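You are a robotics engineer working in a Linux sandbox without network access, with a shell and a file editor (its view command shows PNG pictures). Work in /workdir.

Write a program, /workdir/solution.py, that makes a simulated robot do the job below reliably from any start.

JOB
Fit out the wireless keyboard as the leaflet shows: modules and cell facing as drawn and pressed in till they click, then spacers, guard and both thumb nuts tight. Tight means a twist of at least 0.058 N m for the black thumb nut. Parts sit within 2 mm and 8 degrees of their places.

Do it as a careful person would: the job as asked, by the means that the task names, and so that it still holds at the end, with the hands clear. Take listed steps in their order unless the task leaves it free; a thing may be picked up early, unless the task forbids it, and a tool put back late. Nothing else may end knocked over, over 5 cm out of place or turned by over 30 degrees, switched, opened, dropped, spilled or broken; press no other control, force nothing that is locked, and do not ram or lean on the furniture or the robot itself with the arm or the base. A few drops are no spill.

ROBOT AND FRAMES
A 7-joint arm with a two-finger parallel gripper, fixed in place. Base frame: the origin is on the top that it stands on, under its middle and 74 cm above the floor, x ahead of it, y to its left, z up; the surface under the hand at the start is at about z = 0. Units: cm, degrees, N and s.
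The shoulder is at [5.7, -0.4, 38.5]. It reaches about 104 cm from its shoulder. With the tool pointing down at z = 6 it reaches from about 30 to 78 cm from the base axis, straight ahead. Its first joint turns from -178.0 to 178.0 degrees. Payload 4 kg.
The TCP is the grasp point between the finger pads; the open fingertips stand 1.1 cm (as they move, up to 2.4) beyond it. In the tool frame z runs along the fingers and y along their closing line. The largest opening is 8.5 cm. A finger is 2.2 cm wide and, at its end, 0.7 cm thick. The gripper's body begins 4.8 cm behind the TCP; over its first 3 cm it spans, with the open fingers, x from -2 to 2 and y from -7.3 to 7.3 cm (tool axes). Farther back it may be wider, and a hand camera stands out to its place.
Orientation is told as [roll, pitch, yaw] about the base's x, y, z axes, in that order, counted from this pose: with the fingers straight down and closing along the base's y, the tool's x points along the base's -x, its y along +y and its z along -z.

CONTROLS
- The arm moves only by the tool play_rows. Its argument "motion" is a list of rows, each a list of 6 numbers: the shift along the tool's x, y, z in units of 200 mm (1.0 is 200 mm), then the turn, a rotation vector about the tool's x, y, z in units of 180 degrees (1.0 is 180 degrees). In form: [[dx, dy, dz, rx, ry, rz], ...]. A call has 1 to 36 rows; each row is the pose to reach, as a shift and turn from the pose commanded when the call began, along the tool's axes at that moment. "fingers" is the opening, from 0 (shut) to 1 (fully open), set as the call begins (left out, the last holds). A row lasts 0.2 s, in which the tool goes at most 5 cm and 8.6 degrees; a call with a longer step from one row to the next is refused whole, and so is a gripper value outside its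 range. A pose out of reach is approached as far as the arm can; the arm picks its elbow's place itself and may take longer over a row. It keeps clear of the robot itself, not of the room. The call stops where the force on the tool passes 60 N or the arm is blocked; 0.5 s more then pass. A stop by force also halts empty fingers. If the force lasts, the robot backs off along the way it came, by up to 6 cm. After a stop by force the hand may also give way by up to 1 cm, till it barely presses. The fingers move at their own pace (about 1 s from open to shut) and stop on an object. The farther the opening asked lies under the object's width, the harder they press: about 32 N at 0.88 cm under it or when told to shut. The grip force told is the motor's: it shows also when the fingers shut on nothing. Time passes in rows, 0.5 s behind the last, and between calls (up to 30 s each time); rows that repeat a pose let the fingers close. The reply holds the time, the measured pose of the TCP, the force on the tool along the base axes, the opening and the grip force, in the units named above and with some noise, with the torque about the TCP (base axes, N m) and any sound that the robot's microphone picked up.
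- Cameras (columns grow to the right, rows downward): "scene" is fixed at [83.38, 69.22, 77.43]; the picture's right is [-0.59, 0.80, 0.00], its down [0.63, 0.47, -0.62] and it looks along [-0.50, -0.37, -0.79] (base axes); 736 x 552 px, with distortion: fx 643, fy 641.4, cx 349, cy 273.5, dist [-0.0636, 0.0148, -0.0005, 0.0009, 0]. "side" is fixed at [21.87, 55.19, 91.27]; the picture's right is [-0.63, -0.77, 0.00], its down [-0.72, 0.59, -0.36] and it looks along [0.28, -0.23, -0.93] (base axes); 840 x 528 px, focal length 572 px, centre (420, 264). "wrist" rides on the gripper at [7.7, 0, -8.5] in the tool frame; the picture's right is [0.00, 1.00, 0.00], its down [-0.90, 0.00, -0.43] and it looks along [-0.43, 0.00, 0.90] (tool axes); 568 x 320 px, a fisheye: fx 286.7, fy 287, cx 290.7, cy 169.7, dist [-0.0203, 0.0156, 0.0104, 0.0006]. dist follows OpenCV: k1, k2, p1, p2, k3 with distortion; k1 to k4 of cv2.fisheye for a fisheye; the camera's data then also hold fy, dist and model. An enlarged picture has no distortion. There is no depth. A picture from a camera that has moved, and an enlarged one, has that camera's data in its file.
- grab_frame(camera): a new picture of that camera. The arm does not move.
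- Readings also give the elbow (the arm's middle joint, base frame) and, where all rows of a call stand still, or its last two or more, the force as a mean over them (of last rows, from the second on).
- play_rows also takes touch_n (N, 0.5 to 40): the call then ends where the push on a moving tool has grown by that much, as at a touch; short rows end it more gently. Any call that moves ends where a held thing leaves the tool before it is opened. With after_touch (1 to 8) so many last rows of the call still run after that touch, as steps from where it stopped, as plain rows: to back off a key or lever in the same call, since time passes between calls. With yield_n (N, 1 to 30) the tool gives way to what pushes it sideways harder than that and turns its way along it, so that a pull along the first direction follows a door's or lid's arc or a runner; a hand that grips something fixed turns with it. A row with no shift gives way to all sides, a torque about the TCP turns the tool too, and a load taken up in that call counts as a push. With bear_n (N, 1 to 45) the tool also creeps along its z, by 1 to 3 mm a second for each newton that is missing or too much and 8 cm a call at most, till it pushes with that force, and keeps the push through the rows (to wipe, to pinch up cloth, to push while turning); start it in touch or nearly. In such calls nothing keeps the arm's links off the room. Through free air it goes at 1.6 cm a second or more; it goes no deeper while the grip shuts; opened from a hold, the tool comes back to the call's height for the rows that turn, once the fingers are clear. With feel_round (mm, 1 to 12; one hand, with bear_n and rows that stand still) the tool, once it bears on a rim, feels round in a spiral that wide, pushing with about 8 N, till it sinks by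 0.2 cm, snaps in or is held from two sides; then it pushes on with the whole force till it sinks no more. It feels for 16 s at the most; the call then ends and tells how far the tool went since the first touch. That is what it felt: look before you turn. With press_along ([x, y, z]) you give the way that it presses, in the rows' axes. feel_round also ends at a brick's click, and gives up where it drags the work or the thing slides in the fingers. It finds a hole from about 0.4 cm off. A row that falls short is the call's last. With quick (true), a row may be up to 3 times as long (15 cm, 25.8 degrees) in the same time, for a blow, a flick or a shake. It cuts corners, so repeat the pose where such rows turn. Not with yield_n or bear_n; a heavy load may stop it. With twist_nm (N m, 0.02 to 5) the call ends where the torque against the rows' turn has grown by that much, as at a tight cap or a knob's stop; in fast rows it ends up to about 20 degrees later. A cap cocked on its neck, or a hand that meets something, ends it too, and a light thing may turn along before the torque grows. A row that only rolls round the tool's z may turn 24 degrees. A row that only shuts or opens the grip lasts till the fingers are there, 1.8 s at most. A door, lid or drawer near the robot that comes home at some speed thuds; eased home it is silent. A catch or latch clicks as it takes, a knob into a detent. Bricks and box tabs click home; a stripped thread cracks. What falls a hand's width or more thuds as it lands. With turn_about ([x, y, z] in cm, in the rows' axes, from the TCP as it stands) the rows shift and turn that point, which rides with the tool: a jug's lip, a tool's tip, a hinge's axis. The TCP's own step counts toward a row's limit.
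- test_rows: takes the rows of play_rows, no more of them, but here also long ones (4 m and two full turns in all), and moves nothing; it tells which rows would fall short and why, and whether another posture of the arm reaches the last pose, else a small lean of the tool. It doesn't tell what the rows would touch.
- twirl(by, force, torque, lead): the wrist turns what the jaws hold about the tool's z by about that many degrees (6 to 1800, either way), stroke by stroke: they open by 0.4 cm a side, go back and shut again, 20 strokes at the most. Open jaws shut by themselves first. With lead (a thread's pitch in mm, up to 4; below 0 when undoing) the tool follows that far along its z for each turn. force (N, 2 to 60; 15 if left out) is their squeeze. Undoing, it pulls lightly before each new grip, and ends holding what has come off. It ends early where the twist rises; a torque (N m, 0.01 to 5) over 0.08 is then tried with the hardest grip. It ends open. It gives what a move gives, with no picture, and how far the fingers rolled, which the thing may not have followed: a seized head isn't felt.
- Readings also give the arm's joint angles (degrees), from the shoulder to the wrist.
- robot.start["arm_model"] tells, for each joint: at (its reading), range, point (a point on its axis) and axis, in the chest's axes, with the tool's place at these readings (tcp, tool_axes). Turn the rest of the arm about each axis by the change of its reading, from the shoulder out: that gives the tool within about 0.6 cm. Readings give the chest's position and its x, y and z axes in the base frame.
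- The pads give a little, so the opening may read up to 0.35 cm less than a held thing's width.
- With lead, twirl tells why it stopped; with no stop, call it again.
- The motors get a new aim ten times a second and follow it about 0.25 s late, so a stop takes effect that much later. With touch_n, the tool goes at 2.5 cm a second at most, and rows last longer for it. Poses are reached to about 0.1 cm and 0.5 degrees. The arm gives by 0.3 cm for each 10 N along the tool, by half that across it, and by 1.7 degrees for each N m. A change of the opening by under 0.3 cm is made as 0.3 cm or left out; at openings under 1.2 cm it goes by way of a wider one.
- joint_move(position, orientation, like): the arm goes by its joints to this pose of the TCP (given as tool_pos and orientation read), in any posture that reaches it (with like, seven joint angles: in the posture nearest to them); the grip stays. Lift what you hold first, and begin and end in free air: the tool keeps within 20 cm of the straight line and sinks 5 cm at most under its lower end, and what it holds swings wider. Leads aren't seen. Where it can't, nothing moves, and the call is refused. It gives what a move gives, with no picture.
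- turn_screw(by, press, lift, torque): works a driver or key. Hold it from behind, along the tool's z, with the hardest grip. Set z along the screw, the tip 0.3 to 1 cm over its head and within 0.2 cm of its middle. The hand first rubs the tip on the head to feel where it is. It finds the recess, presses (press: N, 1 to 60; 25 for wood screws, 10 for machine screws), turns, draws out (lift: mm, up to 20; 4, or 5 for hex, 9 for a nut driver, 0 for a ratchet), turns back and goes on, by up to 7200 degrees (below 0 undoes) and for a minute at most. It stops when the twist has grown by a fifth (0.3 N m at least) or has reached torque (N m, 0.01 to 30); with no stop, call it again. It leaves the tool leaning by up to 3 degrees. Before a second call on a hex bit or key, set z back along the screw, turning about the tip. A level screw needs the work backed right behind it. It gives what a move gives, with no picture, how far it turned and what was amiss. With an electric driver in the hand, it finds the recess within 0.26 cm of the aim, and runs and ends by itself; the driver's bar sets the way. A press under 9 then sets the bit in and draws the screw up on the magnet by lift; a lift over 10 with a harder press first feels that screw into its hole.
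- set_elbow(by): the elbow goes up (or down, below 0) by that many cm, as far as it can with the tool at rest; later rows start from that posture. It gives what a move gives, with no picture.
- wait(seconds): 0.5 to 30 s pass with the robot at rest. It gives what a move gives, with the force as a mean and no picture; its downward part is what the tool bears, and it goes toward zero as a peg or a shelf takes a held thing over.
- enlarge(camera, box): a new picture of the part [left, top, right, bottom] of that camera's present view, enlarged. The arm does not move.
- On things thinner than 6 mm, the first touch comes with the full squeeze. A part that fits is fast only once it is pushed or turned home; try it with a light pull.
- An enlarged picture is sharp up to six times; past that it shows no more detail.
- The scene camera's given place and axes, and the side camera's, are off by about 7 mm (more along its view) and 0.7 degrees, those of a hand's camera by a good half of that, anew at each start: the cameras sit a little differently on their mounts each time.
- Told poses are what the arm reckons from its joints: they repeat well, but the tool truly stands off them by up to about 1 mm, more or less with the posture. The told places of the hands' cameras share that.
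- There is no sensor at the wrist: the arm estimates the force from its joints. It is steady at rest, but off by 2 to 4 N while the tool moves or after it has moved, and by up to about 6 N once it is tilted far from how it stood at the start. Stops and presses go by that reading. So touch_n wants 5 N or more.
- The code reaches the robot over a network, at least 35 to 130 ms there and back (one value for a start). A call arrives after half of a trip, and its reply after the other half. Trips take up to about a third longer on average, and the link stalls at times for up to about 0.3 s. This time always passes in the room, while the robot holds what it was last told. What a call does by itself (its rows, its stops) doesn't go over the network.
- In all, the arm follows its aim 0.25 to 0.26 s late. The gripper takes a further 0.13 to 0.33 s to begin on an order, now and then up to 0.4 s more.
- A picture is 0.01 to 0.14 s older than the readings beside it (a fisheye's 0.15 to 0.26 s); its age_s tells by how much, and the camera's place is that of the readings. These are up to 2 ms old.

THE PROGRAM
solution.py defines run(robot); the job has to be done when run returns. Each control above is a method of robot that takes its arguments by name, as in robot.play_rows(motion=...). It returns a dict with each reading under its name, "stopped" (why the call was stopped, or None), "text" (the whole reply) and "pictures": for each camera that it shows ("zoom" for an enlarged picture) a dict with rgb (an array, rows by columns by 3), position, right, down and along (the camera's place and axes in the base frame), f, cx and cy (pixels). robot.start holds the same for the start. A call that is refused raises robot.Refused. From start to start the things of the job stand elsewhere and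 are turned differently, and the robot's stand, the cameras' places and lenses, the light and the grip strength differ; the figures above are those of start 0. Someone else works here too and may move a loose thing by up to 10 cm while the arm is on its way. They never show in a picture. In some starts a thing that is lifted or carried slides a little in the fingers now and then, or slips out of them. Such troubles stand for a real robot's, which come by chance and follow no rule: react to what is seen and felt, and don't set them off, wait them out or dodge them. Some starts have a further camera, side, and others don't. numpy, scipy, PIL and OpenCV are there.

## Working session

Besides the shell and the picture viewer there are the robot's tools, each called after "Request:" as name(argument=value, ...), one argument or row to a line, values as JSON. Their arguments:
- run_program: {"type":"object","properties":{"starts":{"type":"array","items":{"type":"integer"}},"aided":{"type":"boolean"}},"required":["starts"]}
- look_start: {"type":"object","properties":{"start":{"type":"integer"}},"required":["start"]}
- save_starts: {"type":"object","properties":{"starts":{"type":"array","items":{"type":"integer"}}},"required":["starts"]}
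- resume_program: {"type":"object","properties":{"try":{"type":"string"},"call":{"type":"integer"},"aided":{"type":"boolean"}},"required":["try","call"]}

Start 0 reads:
t: 0.0
tool_pos: [48.02, 3.17, 31.67]
orientation: [0.1, 0.0, 0.0]
force: [0.0, 0.0, 0.0]
ft_torque: [0.0, 0.0, 0.0]
opening: 8.51
grasp_force: 0.1
joint angles: [-38.3, 38.0, -69.8, 97.2, 37.4, 71.9, 140.1]
elbow: [25.39, -16.51, 71.99]
chest position: [-0.01, 0.03, 38.46]
chest axes: [[1.0, 0.0, 0.0], [0.0, 1.0, 0.0], [0.0, 0.0, 1.0]]
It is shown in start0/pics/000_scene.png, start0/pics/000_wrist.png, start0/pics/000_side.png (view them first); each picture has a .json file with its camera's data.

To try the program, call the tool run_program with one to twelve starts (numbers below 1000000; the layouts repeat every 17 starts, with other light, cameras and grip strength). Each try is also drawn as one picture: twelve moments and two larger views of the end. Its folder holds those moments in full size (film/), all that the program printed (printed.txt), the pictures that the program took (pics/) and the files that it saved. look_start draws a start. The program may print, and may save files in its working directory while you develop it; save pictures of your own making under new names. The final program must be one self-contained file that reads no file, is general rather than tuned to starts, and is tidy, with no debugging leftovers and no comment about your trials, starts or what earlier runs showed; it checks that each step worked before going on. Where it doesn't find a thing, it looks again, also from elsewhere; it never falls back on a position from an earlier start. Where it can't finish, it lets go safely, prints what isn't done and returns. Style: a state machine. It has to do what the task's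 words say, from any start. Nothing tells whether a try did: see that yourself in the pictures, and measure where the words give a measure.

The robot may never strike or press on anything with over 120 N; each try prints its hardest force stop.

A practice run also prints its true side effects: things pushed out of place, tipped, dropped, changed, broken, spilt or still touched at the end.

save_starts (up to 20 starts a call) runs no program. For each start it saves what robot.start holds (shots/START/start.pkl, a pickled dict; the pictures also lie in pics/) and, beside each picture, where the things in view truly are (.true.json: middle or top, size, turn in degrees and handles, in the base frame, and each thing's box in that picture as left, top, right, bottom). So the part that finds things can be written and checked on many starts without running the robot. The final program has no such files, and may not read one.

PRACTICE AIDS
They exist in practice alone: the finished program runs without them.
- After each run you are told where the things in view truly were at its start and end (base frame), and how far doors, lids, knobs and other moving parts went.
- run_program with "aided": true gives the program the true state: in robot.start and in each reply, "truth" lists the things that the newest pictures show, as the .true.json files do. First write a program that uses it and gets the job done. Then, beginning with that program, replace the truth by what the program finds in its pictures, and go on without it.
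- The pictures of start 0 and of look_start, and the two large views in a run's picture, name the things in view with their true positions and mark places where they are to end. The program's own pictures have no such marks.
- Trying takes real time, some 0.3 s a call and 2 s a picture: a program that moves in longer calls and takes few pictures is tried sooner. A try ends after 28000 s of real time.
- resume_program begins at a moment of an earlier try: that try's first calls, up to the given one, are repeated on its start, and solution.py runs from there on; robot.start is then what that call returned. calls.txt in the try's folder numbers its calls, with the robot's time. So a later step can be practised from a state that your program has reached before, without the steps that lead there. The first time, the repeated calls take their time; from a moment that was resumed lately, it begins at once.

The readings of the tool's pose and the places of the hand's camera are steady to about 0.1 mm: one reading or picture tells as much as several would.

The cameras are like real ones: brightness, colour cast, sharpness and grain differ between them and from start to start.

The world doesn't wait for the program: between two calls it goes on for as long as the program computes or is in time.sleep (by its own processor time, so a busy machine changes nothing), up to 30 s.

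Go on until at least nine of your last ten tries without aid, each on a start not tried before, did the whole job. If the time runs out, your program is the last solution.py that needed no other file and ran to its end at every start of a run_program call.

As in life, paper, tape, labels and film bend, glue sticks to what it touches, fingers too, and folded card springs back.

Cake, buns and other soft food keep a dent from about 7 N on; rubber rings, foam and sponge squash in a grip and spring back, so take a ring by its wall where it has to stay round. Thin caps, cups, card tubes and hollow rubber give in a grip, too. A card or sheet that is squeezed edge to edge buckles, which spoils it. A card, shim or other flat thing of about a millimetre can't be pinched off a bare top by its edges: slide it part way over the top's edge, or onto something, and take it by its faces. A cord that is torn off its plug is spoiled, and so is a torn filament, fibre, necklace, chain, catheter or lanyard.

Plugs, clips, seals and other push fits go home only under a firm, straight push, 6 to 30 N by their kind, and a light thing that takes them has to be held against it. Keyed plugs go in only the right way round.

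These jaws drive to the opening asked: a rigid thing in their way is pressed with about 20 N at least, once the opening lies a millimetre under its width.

```bash
cd /workdir; ls -laR . | head -50; cat start0/pics/*.json; nproc; free -g; python3 -c "import cv2, numpy, scipy; print(cv2.__version__, numpy.__version__, scipy.__version__)"
```

```text
.:
total 16
drwxr-xr-x  4 agent agent 4096 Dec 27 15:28 .
drwxr-xr-x 22 root  root  4096 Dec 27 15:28 ..
drwxr-xr-x  2 agent agent 4096 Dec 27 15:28 pics
drwxr-xr-x  3 agent agent 4096 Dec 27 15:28 start0

./pics:
total 8
drwxr-xr-x 2 agent agent 4096 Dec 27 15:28 .
drwxr-xr-x 4 agent agent 4096 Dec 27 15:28 ..

./start0:
total 12
drwxr-xr-x 3 agent agent 4096 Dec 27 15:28 .
drwxr-xr-x 4 agent agent 4096 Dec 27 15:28 ..
drwxr-xr-x 2 agent agent 4096 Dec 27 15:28 pics

./start0/pics:
total 1416
drwxr-xr-x 2 agent agent   4096 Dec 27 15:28 .
drwxr-xr-x 3 agent agent   4096 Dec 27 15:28 ..
-rw-r--r-- 1 agent agent    272 Jan  1  1970 000_scene.json
-rw-r--r-- 1 agent agent 489213 Jan  1  1970 000_scene.png
-rw-r--r-- 1 agent agent    196 Jan  1  1970 000_side.json
-rw-r--r-- 1 agent agent 676028 Jan  1  1970 000_side.png
-rw-r--r-- 1 agent agent    266 Jan  1  1970 000_wrist.json
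-rw-r--r-- 1 agent agent 254875 Jan  1  1970 000_wrist.png
{"position": [83.38, 69.22, 77.43], "right": [-0.5947, 0.804, 0.0], "down": [0.632, 0.4675, -0.6181], "along": [-0.4969, -0.3676, -0.7861], "f": 643.0, "cx": 349.0, "cy": 273.5, "fy": 641.4, "dist": [-0.0636, 0.0148, -0.0005, 0.0009, 0], "model": "radial", "age_s": 0.042}{"position": [21.87, 55.19, 91.27], "right": [-0.6335, -0.7737, 0.0], "down": [-0.7207, 0.5902, -0.3637], "along": [0.2814, -0.2304, -0.9315], "f": 572.1, "cx": 420.0, "cy": 264.0, "age_s": 0.103}{"position": [40.35, 3.17, 40.13], "right": [-0.0014, 1.0, 0.0006], "down": [0.9026, 0.001, 0.4305], "along": [0.4305, 0.0012, -0.9026], "f": 286.7, "cx": 290.7, "cy": 169.7, "fy": 287.0, "dist": [-0.0203, 0.0156, 0.0104, 0.0006], "model": "fisheye", "age_s": 0.176}2
               total        used        free      shared  buff/cache   available
Mem:               3           0           3           0           0           3
Swap:              0           0           0
4.12.0 2.3.5 1.16.1
```

View /workdir/start0/pics/000_scene.png

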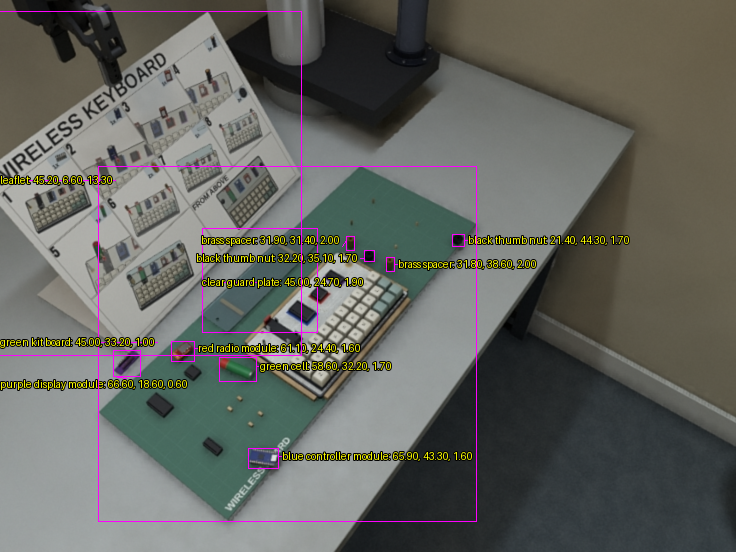

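View /workdir/start0/pics/000_wrist.png

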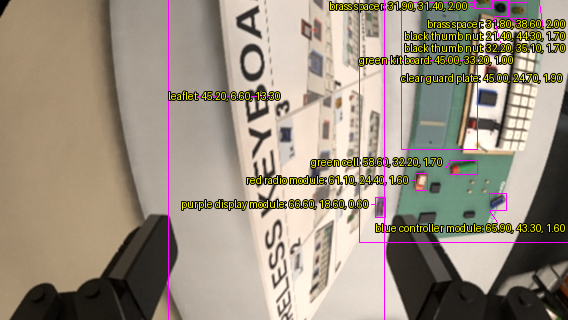

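View /workdir/start0/pics/000_side.png

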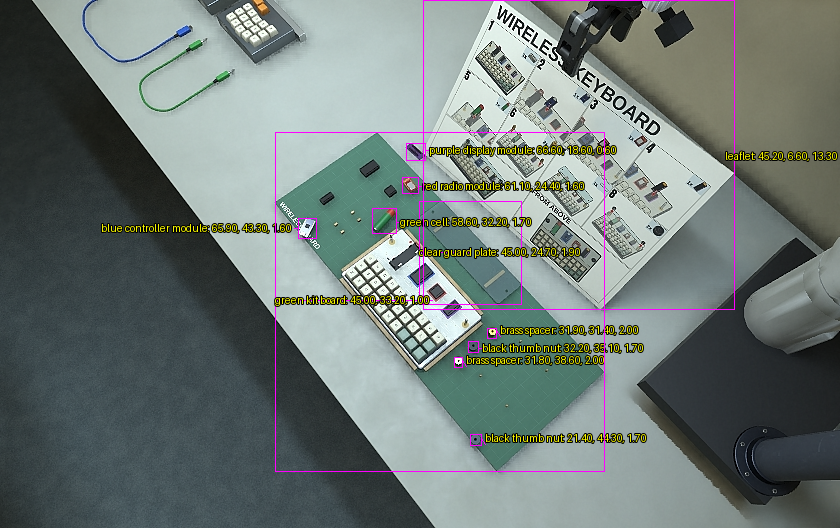

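Request:
save_starts(
  starts=[0,1,2,3,4,5,6,7,8,9,10,11,12,13,14,15,16],
)

```text
shots/0: start.pkl, pics/000_scene.true.json, pics/000_wrist.true.json, pics/000_side.true.json
shots/1: start.pkl, pics/000_scene.true.json, pics/000_wrist.true.json, pics/000_side.true.json
shots/2: start.pkl, pics/000_scene.true.json, pics/000_wrist.true.json, pics/000_side.true.json
shots/3: start.pkl, pics/000_scene.true.json, pics/000_wrist.true.json, pics/000_side.true.json
shots/4: start.pkl, pics/000_scene.true.json, pics/000_wrist.true.json, pics/000_side.true.json
shots/5: start.pkl, pics/000_scene.true.json, pics/000_wrist.true.json, pics/000_side.true.json
shots/6: start.pkl, pics/000_scene.true.json, pics/000_wrist.true.json, pics/000_side.true.json
shots/7: start.pkl, pics/000_scene.true.json, pics/000_wrist.true.json, pics/000_side.true.json
shots/8: start.pkl, pics/000_scene.true.json, pics/000_wrist.true.json, pics/000_side.true.json
shots/9: start.pkl, pics/000_scene.true.json, pics/000_wrist.true.json, pics/000_side.true.json
shots/10: start.pkl, pics/000_scene.true.json, pics/000_wrist.true.json, pics/000_side.true.json
shots/11: start.pkl, pics/000_scene.true.json, pics/000_wrist.true.json, pics/000_side.true.json
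shots/12: start.pkl, pics/000_scene.true.json, pics/000_wrist.true.json, pics/000_side.true.json
shots/13: start.pkl, pics/000_scene.true.json, pics/000_wrist.true.json, pics/000_side.true.json
shots/14: start.pkl, pics/000_scene.true.json, pics/000_wrist.true.json, pics/000_side.true.json
shots/15: start.pkl, pics/000_scene.true.json, pics/000_wrist.true.json, pics/000_side.true.json
shots/16: start.pkl, pics/000_scene.true.json, pics/000_wrist.true.json, pics/000_side.true.json
```

```bash
cd /workdir; ls -R shots/0; cat shots/0/pics/000_scene.true.json; echo; python3 -c "
import pickle
d=pickle.load(open('shots/0/start.pkl','rb'))
for k,v in d.items():
    if k=='pictures':
        for c,p in v.items(): print(c,{a:(b if a!='rgb' else b.shape) for a,b in p.items()})
    else: print(k,':',v)
"
```

```text
shots/0:
pics
start.pkl

shots/0/pics:
000_scene.json
000_scene.png
000_scene.true.json
000_side.json
000_side.png
000_side.true.json
000_wrist.json
000_wrist.png
000_wrist.true.json
{"time_s": 0.0, "things": [{"name": "clear guard plate", "centre": [45.0, 24.7, 1.9], "size": [20.4, 5.4, 0.3], "yaw": 180.0, "tilt": 0, "foot_top_z": [1.7, 2.0], "box": [202, 228, 317, 332]}, {"name": "brass spacer", "centre": [31.9, 31.4, 2.0], "size": [1.2, 1.0, 2.0], "yaw": -162.0, "tilt": 0, "foot_top_z": [1.0, 3.0], "box": [346, 236, 354, 250]}, {"name": "brass spacer", "centre": [31.8, 38.6, 2.0], "size": [1.2, 1.0, 2.0], "yaw": -14.0, "tilt": 0, "foot_top_z": [1.0, 3.0], "box": [386, 257, 394, 271]}, {"name": "blue controller module", "centre": [65.9, 43.3, 1.6], "size": [1.8, 3.4, 1.3], "yaw": 28.0, "tilt": 0, "foot_top_z": [1.0, 2.3], "box": [248, 448, 278, 468]}, {"name": "red radio module", "centre": [61.1, 24.4, 1.6], "size": [1.6, 2.8, 1.2], "yaw": -95.0, "tilt": 0, "foot_top_z":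 [1.0, 2.2], "box": [171, 341, 194, 361]}, {"name": "purple display module", "centre": [66.6, 18.6, 0.6], "size": [1.4, 3.8, 1.2], "yaw": 94.0, "tilt": 180, "foot_top_z": [0.0, 1.2], "box": [113, 350, 140, 376]}, {"name": "green cell", "centre": [58.6, 32.2, 1.7], "size": [1.4, 5.0, 1.4], "yaw": -168.0, "tilt": 0, "foot_top_z": [1.0, 2.4], "box": [219, 357, 256, 381]}, {"name": "black thumb nut", "centre": [21.4, 44.3, 1.7], "size": [1.6, 1.6, 1.3], "yaw": -78.0, "tilt": 0, "foot_top_z": [1.0, 2.3], "box": [452, 234, 464, 246]}, {"name": "black thumb nut", "centre": [32.2, 35.1, 1.7], "size": [1.6, 1.6, 1.3], "yaw": 78.0, "tilt": 0, "foot_top_z": [1.0, 2.3], "box": [364, 250, 374, 261]}, {"name": "leaflet", "centre": [45.2, 6.6, 13.3], "size": [42.0, 19.3, 26.5], "yaw": -176.0, "tilt": 0, "foot_top_z": [0.0, 26.5], "box": [-25, 11, 301, 355]}, {"name": "green kit board", "centre": [45.0, 33.2, 1.0], "size": [58.0, 23.0, 2.0], "yaw": 180.0, "tilt": 0, "foot_top_z": [0.0, 2.0], "box": [98, 166, 476, 521]}]}
stopped : None
text : t: 0.0
tool_pos: [48.02, 3.17, 31.67]
orientation: [0.1, 0.0, 0.0]
force: [0.0, 0.0, 0.0]
ft_torque: [0.0, 0.0, 0.0]
opening: 8.51
grasp_force: 0.1
joint angles: [-38.3, 38.0, -69.8, 97.2, 37.4, 71.9, 140.1]
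elbow: [25.39, -16.51, 71.99]
chest position: [-0.01, 0.03, 38.46]
chest axes: [[1.0, 0.0, 0.0], [0.0, 1.0, 0.0], [0.0, 0.0, 1.0]]
t : 0.0
tool_pos : [48.02, 3.17, 31.67]
orientation : [0.1, 0.0, 0.0]
force : [0.0, 0.0, 0.0]
ft_torque : [0.0, 0.0, 0.0]
opening : 8.51
grasp_force : 0.1
joint angles : [-38.3, 38.0, -69.8, 97.2, 37.4, 71.9, 140.1]
elbow : [25.39, -16.51, 71.99]
chest position : [-0.01, 0.03, 38.46]
chest axes : [[1.0, 0.0, 0.0], [0.0, 1.0, 0.0], [0.0, 0.0, 1.0]]
scene {'position': array([83.38, 69.22, 77.43]), 'right': array([-0.5947,  0.804 ,  0.    ]), 'down': array([ 0.632 ,  0.4675, -0.6181]), 'along': array([-0.4969, -0.3676, -0.7861]), 'f': 643.0, 'cx': 349.0, 'cy': 273.5, 'fy': 641.4, 'dist': array([-0.0636,  0.0148, -0.0005,  0.0009,  0.    ]), 'model': 'radial', 'age_s': 0.042, 'rgb': (552, 736, 3)}
wrist {'position': array([40.35,  3.17, 40.13]), 'right': array([-1.4e-03,  1.0e+00,  6.0e-04]), 'down': array([0.9026, 0.001 , 0.4305]), 'along': array([ 0.4305,  0.0012, -0.9026]), 'f': 286.7, 'cx': 290.7, 'cy': 169.7, 'fy': 287.0, 'dist': array([-0.0203,  0.0156,  0.0104,  0.0006]), 'model': 'fisheye', 'age_s': 0.176, 'rgb': (320, 568, 3)}
side {'position': array([21.87, 55.19, 91.27]), 'right': array([-0.6335, -0.7737,  0.    ]), 'down': array([-0.7207,  0.5902, -0.3637]), 'along': array([ 0.2814, -0.2304, -0.9315]), 'f': 572.1, 'cx': 420.0, 'cy': 264.0, 'age_s': 0.103, 'rgb': (528, 840, 3)}
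arm_model : {'at': [-38.33, 38.02, -69.77, 97.18, 37.38, 71.92, 140.1], 'range': [[-175.0, 175.0], [-126.0, 126.0], [-175.0, 175.0], [2.0, 145.0], [-175.0, 175.0], [-117.0, 117.0], [-175.0, 175.0]], 'point': [[6.0, 0.0, -12.83], [5.67, -0.42, 0.0], [15.44, -8.96, 16.58], [25.37, -16.53, 33.52], [40.33, -3.34, 27.43], [48.04, 3.14, 24.15], [48.02, 3.17, 7.4]], 'axis': [[0.0, 0.0, 1.0], [0.6202, 0.7844, 0.0], [-0.4831, 0.382, -0.7878], [-0.3654, 0.7297, 0.5779], [-0.729, -0.6104, 0.3098], [-0.6418, 0.7669, 0.0008], [0.0002, -0.0009, 1.0]], 'slides': [False, False, False, False, False, False, False], 'tcp': [48.02, 3.18, -6.8], 'tool_axes': [[-1.0, -0.0004, 0.0002], [-0.0004, 1.0, 0.0009], [-0.0002, 0.0009, -1.0]]}
```

```bash
cd /workdir; python3 -c "
import pickle,json
for s in range(17):
    d=pickle.load(open(f'shots/{s}/start.pkl','rb'))
    print('==',s,d['tool_pos'],d['orientation'],d['joint angles'],d['chest position'],list(d['pictures']), d['pictures']['scene']['position'])
    t=json.load(open(f'shots/{s}/pics/000_scene.true.json'))
    for x in t['things']: print('   ',x['name'],x['centre'],x['size'],x['yaw'],x['tilt'],x['foot_top_z'])
"
```

```text
== 0 [48.02, 3.17, 31.67] [0.1, 0.0, 0.0] [-38.3, 38.0, -69.8, 97.2, 37.4, 71.9, 140.1] [-0.01, 0.03, 38.46] ['scene', 'wrist', 'side'] [83.38 69.22 77.43]
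    clear guard plate [45.0, 24.7, 1.9] [20.4, 5.4, 0.3] 180.0 0 [1.7, 2.0]
    brass spacer [31.9, 31.4, 2.0] [1.2, 1.0, 2.0] -162.0 0 [1.0, 3.0]
    brass spacer [31.8, 38.6, 2.0] [1.2, 1.0, 2.0] -14.0 0 [1.0, 3.0]
    blue controller module [65.9, 43.3, 1.6] [1.8, 3.4, 1.3] 28.0 0 [1.0, 2.3]
    red radio module [61.1, 24.4, 1.6] [1.6, 2.8, 1.2] -95.0 0 [1.0, 2.2]
    purple display module [66.6, 18.6, 0.6] [1.4, 3.8, 1.2] 94.0 180 [0.0, 1.2]
    green cell [58.6, 32.2, 1.7] [1.4, 5.0, 1.4] -168.0 0 [1.0, 2.4]
    black thumb nut [21.4, 44.3, 1.7] [1.6, 1.6, 1.3] -78.0 0 [1.0, 2.3]
    black thumb nut [32.2, 35.1, 1.7] [1.6, 1.6, 1.3] 78.0 0 [1.0, 2.3]
    leaflet [45.2, 6.6, 13.3] [42.0, 19.3, 26.5] -176.0 0 [0.0, 26.5]
    green kit board [45.0, 33.2, 1.0] [58.0, 23.0, 2.0] 180.0 0 [0.0, 2.0]
== 1 [53.99, 6.08, 36.3] [0.0, -0.1, 0.0] [-26.2, 38.6, -61.6, 79.7, 33.8, 81.2, 145.1] [-0.0, 0.0, 38.49] ['scene', 'wrist', 'side'] [111.39  64.6   65.75]
    clear guard plate [45.0, 24.7, 1.9] [20.4, 5.4, 0.3] 180.0 0 [1.7, 2.0]
    brass spacer [27.9, 22.9, 2.0] [1.2, 1.0, 2.0] 25.0 0 [1.0, 3.0]
    brass spacer [20.6, 41.6, 2.0] [1.2, 1.0, 2.0] 60.0 0 [1.0, 3.0]
    blue controller module [65.1, 42.6, 1.6] [1.8, 3.4, 1.3] -6.0 0 [1.0, 2.3]
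    red radio module [59.3, 23.9, 1.6] [1.6, 2.8, 1.2] 10.0 0 [1.0, 2.2]
    purple display module [70.6, 41.0, 1.6] [1.4, 3.8, 1.2] 88.0 0 [1.0, 2.2]
    green cell [59.4, 36.9, 1.7] [1.4, 5.0, 1.4] 11.0 0 [1.0, 2.4]
    black thumb nut [29.1, 43.0, 1.7] [1.6, 1.6, 1.3] 169.0 0 [1.0, 2.3]
    black thumb nut [21.6, 32.4, 1.7] [1.6, 1.6, 1.3] 159.0 0 [1.0, 2.3]
    leaflet [53.6, 6.2, 13.3] [42.0, 19.3, 26.5] -171.0 0 [0.0, 26.5]
== 2 [40.52, 12.37, 29.57] [0.0, 0.0, 0.0] [-17.2, 22.7, -48.8, 109.3, 20.3, 56.9, 139.3] [-0.01, -0.01, 38.49] ['scene', 'wrist', 'side'] [114.71  10.37  79.3 ]
    clear guard plate [49.3, 14.4, 1.9] [20.4, 5.4, 0.3] 45.0 0 [1.7, 2.0]
    brass spacer [56.1, 28.6, 0.5] [1.2, 1.0, 2.0] 21.0 90 [0.0, 1.0]
    brass spacer [80.4, 17.6, 2.0] [1.2, 1.0, 2.0] 76.0 0 [1.0, 3.0]
    blue controller module [38.3, -6.3, 1.6] [1.8, 3.4, 1.3] 161.0 0 [1.0, 2.3]
    red radio module [52.7, -13.8, 0.6] [1.6, 2.8, 1.2] 138.0 180 [0.0, 1.2]
    purple display module [44.6, -6.9, 1.6] [1.4, 3.8, 1.2] 55.0 0 [1.0, 2.2]
    green cell [45.8, -0.8, 1.7] [1.4, 5.0, 1.4] -146.0 0 [1.0, 2.4]
    black thumb nut [67.2, 31.1, 1.7] [1.6, 1.6, 1.3] -34.0 0 [1.0, 2.3]
    black thumb nut [69.8, 25.0, 1.7] [1.6, 1.6, 1.3] -58.0 0 [1.0, 2.3]
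    leaflet [37.0, 27.3, 13.3] [42.0, 19.3, 26.5] 43.0 0 [0.0, 26.5]
    green kit board [55.3, 8.4, 1.0] [58.0, 23.0, 2.0] 45.0 0 [0.0, 2.0]
    wireless keyboard [58.3, 5.4, 3.0] [20.8, 13.2, 4.1] 45.0 0 [1.0, 5.1]
== 3 [48.45, -6.28, 35.88] [0.0, 0.0, 0.1] [27.2, 23.8, 51.7, 93.7, -19.4, 72.0, -151.7] [0.01, 0.02, 38.47] ['scene', 'wrist', 'side'] [-0.26 67.15 81.76]
    clear guard plate [45.0, 24.7, 1.9] [20.4, 5.4, 0.3] 180.0 0 [1.7, 2.0]
    brass spacer [30.2, 43.6, 2.0] [1.2, 1.0, 2.0] -84.0 0 [1.0, 3.0]
    brass spacer [32.7, 30.2, 2.0] [1.2, 1.0, 2.0] 75.0 0 [1.0, 3.0]
    blue controller module [66.5, 43.7, 1.6] [1.8, 3.4, 1.3] 13.0 0 [1.0, 2.3]
    red radio module [66.5, 26.6, 1.6] [1.6, 2.8, 1.2] 127.0 0 [1.0, 2.2]
    purple display module [67.1, 34.2, 1.6] [1.4, 3.8, 1.2] -102.0 0 [1.0, 2.2]
    green cell [60.1, 42.8, 1.7] [1.4, 5.0, 1.4] -130.0 0 [1.0, 2.4]
    black thumb nut [24.4, 33.9, 1.7] [1.6, 1.6, 1.3] -14.0 0 [1.0, 2.3]
    black thumb nut [20.9, 33.6, 1.7] [1.6, 1.6, 1.3] 41.0 0 [1.0, 2.3]
    leaflet [51.7, 7.6, 13.3] [42.0, 19.3, 26.5] -176.0 0 [0.0, 26.5]
== 4 [37.51, 40.08, 33.34] [0.0, -0.1, 0.1] [57.3, 30.4, 9.2, 79.3, -4.9, 70.6, 132.4] [0.01, -0.0, 38.48] ['scene', 'wrist', 'side'] [113.45   8.54  79.33]
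    clear guard plate [49.3, 14.4, 1.9] [20.4, 5.4, 0.3] 45.0 0 [1.7, 2.0]
    brass spacer [74.2, 18.0, 2.0] [1.2, 1.0, 2.0] 69.0 0 [1.0, 3.0]
    brass spacer [67.3, 16.0, 2.0] [1.2, 1.0, 2.0] -175.0 0 [1.0, 3.0]
    blue controller module [32.9, 1.1, 1.6] [1.8, 3.4, 1.3] -7.0 0 [1.0, 2.3]
    red radio module [45.7, -13.9, 1.6] [1.6, 2.8, 1.2] 49.0 0 [1.0, 2.2]
    purple display module [40.4, -19.8, 0.6] [1.4, 3.8, 1.2] -98.0 69 [-0.3, 1.5]
    green cell [46.6, -5.4, 1.7] [1.4, 5.0, 1.4] -64.0 0 [1.0, 2.4]
    black thumb nut [75.5, 23.1, 1.7] [1.6, 1.6, 1.3] -21.0 0 [1.0, 2.3]
    black thumb nut [71.1, 25.0, 1.7] [1.6, 1.6, 1.3] 65.0 0 [1.0, 2.3]
    leaflet [45.5, 33.9, 13.3] [42.0, 19.3, 26.5] 39.0 0 [0.0, 26.5]
== 5 [48.69, -9.94, 31.81] [0.0, 0.0, 0.1] [21.6, 28.3, 52.1, 96.6, -24.0, 67.1, -143.2] [0.0, -0.0, 38.48] ['scene', 'wrist', 'side'] [125.18  13.61  67.66]
    clear guard plate [49.3, 14.4, 1.9] [20.4, 5.4, 0.3] 45.0 0 [1.7, 2.0]
    brass spacer [61.7, 32.0, 1.1] [1.2, 1.0, 2.0] 171.0 52 [0.0, 2.2]
    brass spacer [73.5, 13.0, 2.0] [1.2, 1.0, 2.0] 27.0 0 [1.0, 3.0]
    blue controller module [41.3, -2.4, 1.6] [1.8, 3.4, 1.3] -127.0 0 [1.0, 2.3]
    red radio module [39.1, 2.8, 1.6] [1.6, 2.8, 1.2] -81.0 0 [1.0, 2.2]
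    purple display module [30.8, 1.6, 1.0] [1.4, 3.8, 1.2] -92.0 32 [-0.5, 2.5]
    green cell [45.8, -6.9, 1.7] [1.4, 5.0, 1.4] 45.0 0 [1.0, 2.4]
    black thumb nut [68.2, 22.6, 1.7] [1.6, 1.6, 1.3] 153.0 0 [1.0, 2.3]
    black thumb nut [68.9, 12.7, 1.7] [1.6, 1.6, 1.3] -41.0 0 [1.0, 2.3]
    wireless keyboard [58.3, 5.4, 3.0] [20.8, 13.2, 4.1] 45.0 0 [1.0, 5.1]
    green kit board [55.3, 8.4, 1.0] [58.0, 23.0, 2.0] 45.0 0 [0.0, 2.0]
== 6 [44.94, 9.74, 36.3] [0.0, 0.0, 0.0] [-19.1, 20.9, -45.2, 95.8, 15.7, 69.8, 150.3] [-0.01, 0.0, 38.5] ['scene', 'wrist', 'side'] [88.1  91.6  62.45]
    clear guard plate [29.7, 40.0, 1.9] [20.4, 5.4, 0.3] 90.0 0 [1.7, 2.0]
    brass spacer [37.4, 58.0, 2.0] [1.2, 1.0, 2.0] -144.0 0 [1.0, 3.0]
    brass spacer [26.0, 64.3, 1.0] [1.2, 1.0, 2.0] -140.0 0 [0.0, 2.0]
    blue controller module [47.6, 18.2, 1.6] [1.8, 3.4, 1.3] 38.0 0 [1.0, 2.3]
    red radio module [34.7, 25.1, 1.6] [1.6, 2.8, 1.2] 151.0 0 [1.0, 2.2]
    purple display module [26.9, 22.1, 1.6] [1.4, 3.8, 1.2] 53.0 0 [1.0, 2.2]
    green cell [42.2, 22.5, 1.7] [1.4, 5.0, 1.4] 90.0 0 [1.0, 2.4]
    black thumb nut [34.2, 53.1, 1.7] [1.6, 1.6, 1.3] -143.0 0 [1.0, 2.3]
    black thumb nut [30.2, 59.7, 1.7] [1.6, 1.6, 1.3] 63.0 0 [1.0, 2.3]
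== 7 [47.82, 27.0, 30.39] [0.0, 0.0, 0.0] [19.8, 32.3, -20.9, 84.2, 12.1, 65.6, 137.3] [-0.01, 0.0, 38.47] ['scene', 'wrist', 'side'] [ 27.33 -21.36  57.61]
    clear guard plate [24.7, 45.0, 1.9] [20.4, 5.4, 0.3] 90.0 0 [1.7, 2.0]
    brass spacer [43.0, 61.8, 2.0] [1.2, 1.0, 2.0] -100.0 0 [1.0, 3.0]
    brass spacer [45.6, 70.0, 1.0] [1.2, 1.0, 2.0] -52.0 0 [0.0, 2.0]
    blue controller module [19.2, 29.9, 0.5] [1.8, 3.4, 1.3] 170.0 173 [-0.3, 1.4]
    red radio module [43.2, 25.3, 1.6] [1.6, 2.8, 1.2] 80.0 0 [1.0, 2.2]
    purple display module [26.9, 31.1, 1.6] [1.4, 3.8, 1.2] -166.0 0 [1.0, 2.2]
    green cell [42.0, 29.8, 1.7] [1.4, 5.0, 1.4] -86.0 0 [1.0, 2.4]
    black thumb nut [20.2, 67.9, 0.8] [1.6, 1.6, 1.3] -90.0 90 [-0.2, 1.8]
    black thumb nut [23.2, 62.1, 1.7] [1.6, 1.6, 1.3] -14.0 0 [1.0, 2.3]
    wireless keyboard [37.4, 45.0, 3.0] [20.8, 13.2, 4.1] 90.0 0 [1.0, 5.1]
    green kit board [33.2, 45.0, 1.0] [58.0, 23.0, 2.0] 90.0 0 [0.0, 2.0]
== 8 [54.07, 5.56, 32.66] [0.0, -0.1, 0.0] [-25.3, 38.7, -56.1, 84.1, 32.6, 74.4, 146.4] [-0.0, -0.0, 38.49] ['scene', 'wrist', 'side'] [124.88  12.04  55.87]
    clear guard plate [49.3, 14.4, 1.9] [20.4, 5.4, 0.3] 45.0 0 [1.7, 2.0]
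    brass spacer [75.7, 14.8, 2.0] [1.2, 1.0, 2.0] -135.0 0 [1.0, 3.0]
    brass spacer [64.1, 27.8, 2.0] [1.2, 1.0, 2.0] -148.0 0 [1.0, 3.0]
    blue controller module [45.6, -11.6, 1.6] [1.8, 3.4, 1.3] 62.0 0 [1.0, 2.3]
    red radio module [37.3, 6.1, 1.6] [1.6, 2.8, 1.2] 57.0 0 [1.0, 2.2]
    purple display module [32.7, -11.1, 0.6] [1.4, 3.8, 1.2] -136.0 0 [0.0, 1.2]
    green cell [44.8, -1.8, 1.7] [1.4, 5.0, 1.4] -56.0 0 [1.0, 2.4]
    black thumb nut [78.7, 17.5, 1.7] [1.6, 1.6, 1.3] -159.0 0 [1.0, 2.3]
    black thumb nut [69.2, 20.0, 1.7] [1.6, 1.6, 1.3] -40.0 0 [1.0, 2.3]
    wireless keyboard [58.3, 5.4, 3.0] [20.8, 13.2, 4.1] 45.0 0 [1.0, 5.1]
    green kit board [55.3, 8.4, 1.0] [58.0, 23.0, 2.0] 45.0 0 [0.0, 2.0]
    leaflet [36.5, 27.6, 13.3] [42.0, 19.3, 26.5] 43.0 0 [0.0, 26.5]
== 9 [51.32, 14.87, 32.86] [0.0, 0.0, 0.0] [-12.8, 36.3, -52.7, 85.3, 29.5, 73.0, 136.8] [-0.01, -0.01, 38.49] ['scene', 'wrist', 'side'] [-2.5  73.29 71.7 ]
    clear guard plate [45.0, 24.7, 1.9] [20.4, 5.4, 0.3] 180.0 0 [1.7, 2.0]
    brass spacer [21.2, 28.2, 2.0] [1.2, 1.0, 2.0] 138.0 0 [1.0, 3.0]
    brass spacer [32.4, 34.0, 2.0] [1.2, 1.0, 2.0] -135.0 0 [1.0, 3.0]
    blue controller module [63.7, 22.0, 1.6] [1.8, 3.4, 1.3] 62.0 0 [1.0, 2.3]
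    red radio module [68.7, 30.3, 1.7] [1.6, 2.8, 1.2] -44.0 9 [0.9, 2.5]
    purple display module [68.6, 47.4, 0.6] [1.4, 3.8, 1.2] 89.0 180 [0.0, 1.2]
    green cell [60.8, 36.3, 1.7] [1.4, 5.0, 1.4] 123.0 0 [1.0, 2.4]
    black thumb nut [24.0, 22.5, 1.7] [1.6, 1.6, 1.3] 122.0 0 [1.0, 2.3]
    black thumb nut [29.0, 38.0, 1.7] [1.6, 1.6, 1.3] 105.0 0 [1.0, 2.3]
    leaflet [52.8, 6.6, 13.3] [42.0, 19.3, 26.5] -180.0 0 [0.0, 26.5]
    green kit board [45.0, 33.2, 1.0] [58.0, 23.0, 2.0] 180.0 0 [0.0, 2.0]
    wireless keyboard [45.0, 37.4, 3.0] [20.8, 13.2, 4.1] 180.0 0 [1.0, 5.1]
== 10 [46.72, 15.31, 30.19] [0.0, -0.1, 0.0] [-8.8, 29.7, -43.7, 96.6, 22.7, 62.8, 138.3] [-0.01, 0.01, 38.48] ['scene', 'wrist', 'side'] [112.89  13.52  78.27]
    clear guard plate [49.3, 14.4, 1.9] [20.4, 5.4, 0.3] 45.0 0 [1.7, 2.0]
    brass spacer [58.1, 24.1, 2.0] [1.2, 1.0, 2.0] 107.0 0 [1.0, 3.0]
    brass spacer [65.0, 26.8, 2.0] [1.2, 1.0, 2.0] 55.0 0 [1.0, 3.0]
    blue controller module [48.7, -19.0, 0.5] [1.8, 3.4, 1.3] -85.0 173 [-0.3, 1.4]
    red radio module [42.6, -8.2, 1.6] [1.6, 2.8, 1.2] -145.0 0 [1.0, 2.2]
    purple display module [29.0, 2.4, 0.6] [1.4, 3.8, 1.2] -34.0 180 [0.0, 1.2]
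    green cell [51.1, -7.8, 1.7] [1.4, 5.0, 1.4] 162.0 0 [1.0, 2.4]
    black thumb nut [62.0, 20.4, 1.7] [1.6, 1.6, 1.3] -168.0 0 [1.0, 2.3]
    black thumb nut [71.9, 22.6, 1.7] [1.6, 1.6, 1.3] 27.0 0 [1.0, 2.3]
    leaflet [34.8, 25.0, 13.3] [42.0, 19.3, 26.5] 49.0 0 [0.0, 26.5]
    green kit board [55.3, 8.4, 1.0] [58.0, 23.0, 2.0] 45.0 0 [0.0, 2.0]
    wireless keyboard [58.3, 5.4, 3.0] [20.8, 13.2, 4.1] 45.0 0 [1.0, 5.1]
== 11 [50.76, 9.71, 36.28] [0.0, 0.0, 0.0] [-25.9, 38.0, -67.7, 84.9, 35.3, 80.6, 136.8] [0.01, -0.0, 38.48] ['scene', 'wrist', 'side'] [101.36  24.95  82.08]
    clear guard plate [45.7, 17.9, 1.9] [20.4, 5.4, 0.3] 45.0 0 [1.7, 2.0]
    brass spacer [54.7, 29.7, 2.0] [1.2, 1.0, 2.0] -49.0 0 [1.0, 3.0]
    brass spacer [57.8, 33.2, 2.0] [1.2, 1.0, 2.0] -144.0 0 [1.0, 3.0]
    blue controller module [31.2, -4.6, 1.6] [1.8, 3.4, 1.3] 11.0 0 [1.0, 2.3]
    red radio module [30.4, 5.4, 1.6] [1.6, 2.8, 1.2] 77.0 0 [1.0, 2.2]
    purple display module [51.0, -8.0, 0.6] [1.4, 3.8, 1.2] -87.0 180 [0.0, 1.2]
    green cell [39.5, 1.4, 1.7] [1.4, 5.0, 1.4] 79.0 0 [1.0, 2.4]
    black thumb nut [59.0, 26.7, 1.7] [1.6, 1.6, 1.3] 167.0 0 [1.0, 2.3]
    black thumb nut [60.2, 21.6, 1.7] [1.6, 1.6, 1.3] -2.0 0 [1.0, 2.3]
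    wireless keyboard [54.7, 8.9, 3.0] [20.8, 13.2, 4.1] 45.0 0 [1.0, 5.1]
    green kit board [51.8, 11.9, 1.0] [58.0, 23.0, 2.0] 45.0 0 [0.0, 2.0]
    leaflet [37.8, 36.0, 13.3] [42.0, 19.3, 26.5] 44.0 0 [0.0, 26.5]
== 12 [47.53, 17.84, 28.07] [0.0, 0.0, 0.0] [-1.3, 31.8, -37.2, 95.4, 21.5, 60.2, 137.4] [0.01, 0.01, 38.48] ['scene', 'wrist', 'side'] [114.58  -1.43  71.38]
    clear guard plate [49.3, 14.4, 1.9] [20.4, 5.4, 0.3] 45.0 0 [1.7, 2.0]
    brass spacer [67.4, 14.5, 2.0] [1.2, 1.0, 2.0] 134.0 0 [1.0, 3.0]
    brass spacer [58.1, 25.2, 2.0] [1.2, 1.0, 2.0] 61.0 0 [1.0, 3.0]
    blue controller module [37.4, 4.2, 1.6] [1.8, 3.4, 1.3] -153.0 0 [1.0, 2.3]
    red radio module [31.7, -11.5, 0.9] [1.6, 2.8, 1.2] -141.0 45 [-0.6, 2.3]
    purple display module [45.7, -13.2, 1.6] [1.4, 3.8, 1.2] -75.0 0 [1.0, 2.2]
    green cell [48.9, -4.9, 1.7] [1.4, 5.0, 1.4] 28.0 0 [1.0, 2.4]
    black thumb nut [64.8, 17.0, 1.7] [1.6, 1.6, 1.3] 175.0 0 [1.0, 2.3]
    black thumb nut [81.3, 13.8, 0.7] [1.6, 1.6, 1.3] 90.0 180 [0.0, 1.3]
    leaflet [35.4, 23.3, 13.3] [42.0, 19.3, 26.5] 40.0 0 [0.0, 26.5]
    green kit board [55.3, 8.3, 1.0] [58.0, 23.0, 2.0] 45.0 0 [0.0, 2.0]
    wireless keyboard [58.3, 5.4, 3.0] [20.8, 13.2, 4.1] 45.0 0 [1.0, 5.1]
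== 13 [47.28, 26.87, 26.8] [0.1, -0.1, 0.1] [20.6, 33.8, -19.6, 88.8, 12.5, 59.5, 136.6] [-0.0, 0.01, 38.5] ['scene', 'wrist', 'side'] [105.55   9.83  74.13]
    clear guard plate [38.7, 10.8, 1.9] [20.4, 5.4, 0.3] 45.0 0 [1.7, 2.0]
    brass spacer [58.6, 10.1, 2.0] [1.2, 1.0, 2.0] 62.0 0 [1.0, 3.0]
    brass spacer [62.4, 20.7, 2.0] [1.2, 1.0, 2.0] 56.0 0 [1.0, 3.0]
    blue controller module [26.3, 2.1, 1.6] [1.8, 3.4, 1.3] -167.0 0 [1.0, 2.3]
    red radio module [32.6, -10.8, 1.6] [1.6, 2.8, 1.2] 75.0 0 [1.0, 2.2]
    purple display module [35.4, -18.4, 1.6] [1.4, 3.8, 1.2] 73.0 0 [1.0, 2.2]
    green cell [39.0, -11.2, 1.7] [1.4, 5.0, 1.4] -13.0 0 [1.0, 2.4]
    black thumb nut [56.9, 26.8, 1.7] [1.6, 1.6, 1.3] -74.0 0 [1.0, 2.3]
    black thumb nut [55.2, 13.2, 1.7] [1.6, 1.6, 1.3] -22.0 0 [1.0, 2.3]
    leaflet [28.2, 25.7, 13.3] [42.0, 19.3, 26.5] 46.0 0 [0.0, 26.5]
    green kit board [44.7, 4.8, 1.0] [58.0, 23.0, 2.0] 45.0 0 [0.0, 2.0]
    wireless keyboard [47.7, 1.8, 3.0] [20.8, 13.2, 4.1] 45.0 0 [1.0, 5.1]
== 14 [54.43, -0.28, 29.68] [0.1, -0.3, 0.0] [-32.6, 41.0, -56.4, 87.3, 35.4, 70.6, 150.9] [0.03, 0.0, 38.49] ['scene', 'wrist', 'side'] [111.09  74.99  61.01]
    clear guard plate [45.0, 24.7, 1.9] [20.4, 5.4, 0.3] 180.0 0 [1.7, 2.0]
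    brass spacer [25.4, 43.3, 2.0] [1.2, 1.0, 2.0] -25.0 0 [1.0, 3.0]
    brass spacer [24.1, 25.0, 2.0] [1.2, 1.0, 2.0] -142.0 0 [1.0, 3.0]
    blue controller module [58.7, 24.9, 1.6] [1.8, 3.4, 1.3] -118.0 0 [1.0, 2.3]
    red radio module [67.8, 44.2, 1.6] [1.6, 2.8, 1.2] -46.0 0 [1.0, 2.2]
    purple display module [65.5, 27.1, 1.6] [1.4, 3.8, 1.2] 32.0 0 [1.0, 2.2]
    green cell [59.2, 40.8, 1.7] [1.4, 5.0, 1.4] 109.0 0 [1.0, 2.4]
    black thumb nut [22.4, 19.0, 0.8] [1.6, 1.6, 1.3] -77.0 90 [0.0, 1.7]
    black thumb nut [29.3, 38.2, 1.7] [1.6, 1.6, 1.3] 167.0 0 [1.0, 2.3]
    leaflet [53.5, 6.8, 13.3] [42.0, 19.3, 26.5] 173.0 0 [0.0, 26.5]
== 15 [34.08, 30.88, 35.44] [0.0, 0.0, 0.0] [43.5, 17.8, -5.4, 95.0, 1.8, 67.2, 130.6] [-0.0, -0.0, 38.47] ['scene', 'wrist', 'side'] [ 61.64 -17.37  70.67]
    clear guard plate [29.7, 45.0, 1.9] [20.4, 5.4, 0.3] 90.0 0 [1.7, 2.0]
    brass spacer [30.6, 65.5, 2.0] [1.2, 1.0, 2.0] -84.0 0 [1.0, 3.0]
    brass spacer [24.3, 60.5, 0.5] [1.2, 1.0, 2.0] 90.0 90 [-0.3, 1.3]
    blue controller module [28.4, 31.3, 1.6] [1.8, 3.4, 1.3] 110.0 0 [1.0, 2.3]
    red radio module [38.6, 24.8, 1.6] [1.6, 2.8, 1.2] -117.0 0 [1.0, 2.2]
    purple display module [33.3, 14.8, 0.7] [1.4, 3.8, 1.2] -4.0 5 [-0.1, 1.5]
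    green cell [42.8, 30.7, 1.7] [1.4, 5.0, 1.4] -178.0 0 [1.0, 2.4]
    black thumb nut [37.5, 64.5, 1.7] [1.6, 1.6, 1.3] -155.0 0 [1.0, 2.3]
    black thumb nut [41.1, 65.8, 1.7] [1.6, 1.6, 1.3] 76.0 0 [1.0, 2.3]
    leaflet [12.0, 35.2, 13.3] [42.0, 19.3, 26.5] 83.0 0 [0.0, 26.5]
    wireless keyboard [42.4, 45.0, 3.0] [20.8, 13.2, 4.1] 90.0 0 [1.0, 5.1]
    green kit board [38.2, 45.0, 1.0] [58.0, 23.0, 2.0] 90.0 0 [0.0, 2.0]
== 16 [43.07, 27.17, 25.93] [0.0, 0.0, 0.0] [26.7, 30.1, -13.9, 96.3, 8.5, 54.7, 136.3] [-0.02, 0.01, 38.48] ['scene', 'wrist', 'side'] [ 40.9  -58.51  67.62]
    clear guard plate [42.2, 21.4, 1.9] [20.4, 5.4, 0.3] 45.0 0 [1.7, 2.0]
    brass spacer [53.8, 31.3, 2.0] [1.2, 1.0, 2.0] 65.0 0 [1.0, 3.0]
    brass spacer [62.5, 27.9, 2.0] [1.2, 1.0, 2.0] 46.0 0 [1.0, 3.0]
    blue controller module [36.8, -2.0, 1.6] [1.8, 3.4, 1.3] 94.0 0 [1.0, 2.3]
    red radio module [41.8, -4.7, 1.6] [1.6, 2.8, 1.2] -50.0 0 [1.0, 2.2]
    purple display module [33.7, -7.8, 1.6] [1.4, 3.8, 1.2] 166.0 0 [1.0, 2.2]
    green cell [45.9, -0.8, 1.7] [1.4, 5.0, 1.4] -124.0 0 [1.0, 2.4]
    black thumb nut [67.7, 24.8, 1.7] [1.6, 1.6, 1.3] -55.0 0 [1.0, 2.3]
    black thumb nut [54.4, 37.5, 1.7] [1.6, 1.6, 1.3] -10.0 0 [1.0, 2.3]
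    leaflet [26.3, 29.9, 13.3] [42.0, 19.3, 26.5] 45.0 0 [0.0, 26.5]
    green kit board [48.2, 15.4, 1.0] [58.0, 23.0, 2.0] 45.0 0 [0.0, 2.0]
    wireless keyboard [51.2, 12.5, 3.0] [20.8, 13.2, 4.1] 45.0 0 [1.0, 5.1]
```

```bash
cd /workdir; mkdir -p v; python3 -c "
import pickle,cv2,numpy as np
ims=[pickle.load(open(f'shots/{s}/start.pkl','rb'))['pictures']['scene']['rgb'][:,:,::-1] for s in range(17)]
for k in range(3):
    L=ims[k*6:k*6+6]
    while len(L)<6: L.append(np.zeros_like(ims[0]))
    cv2.imwrite(f'v/sc{k}.png',np.vstack([np.hstack(L[:3]),np.hstack(L[3:])]))
"
```

```text
(no output)
```

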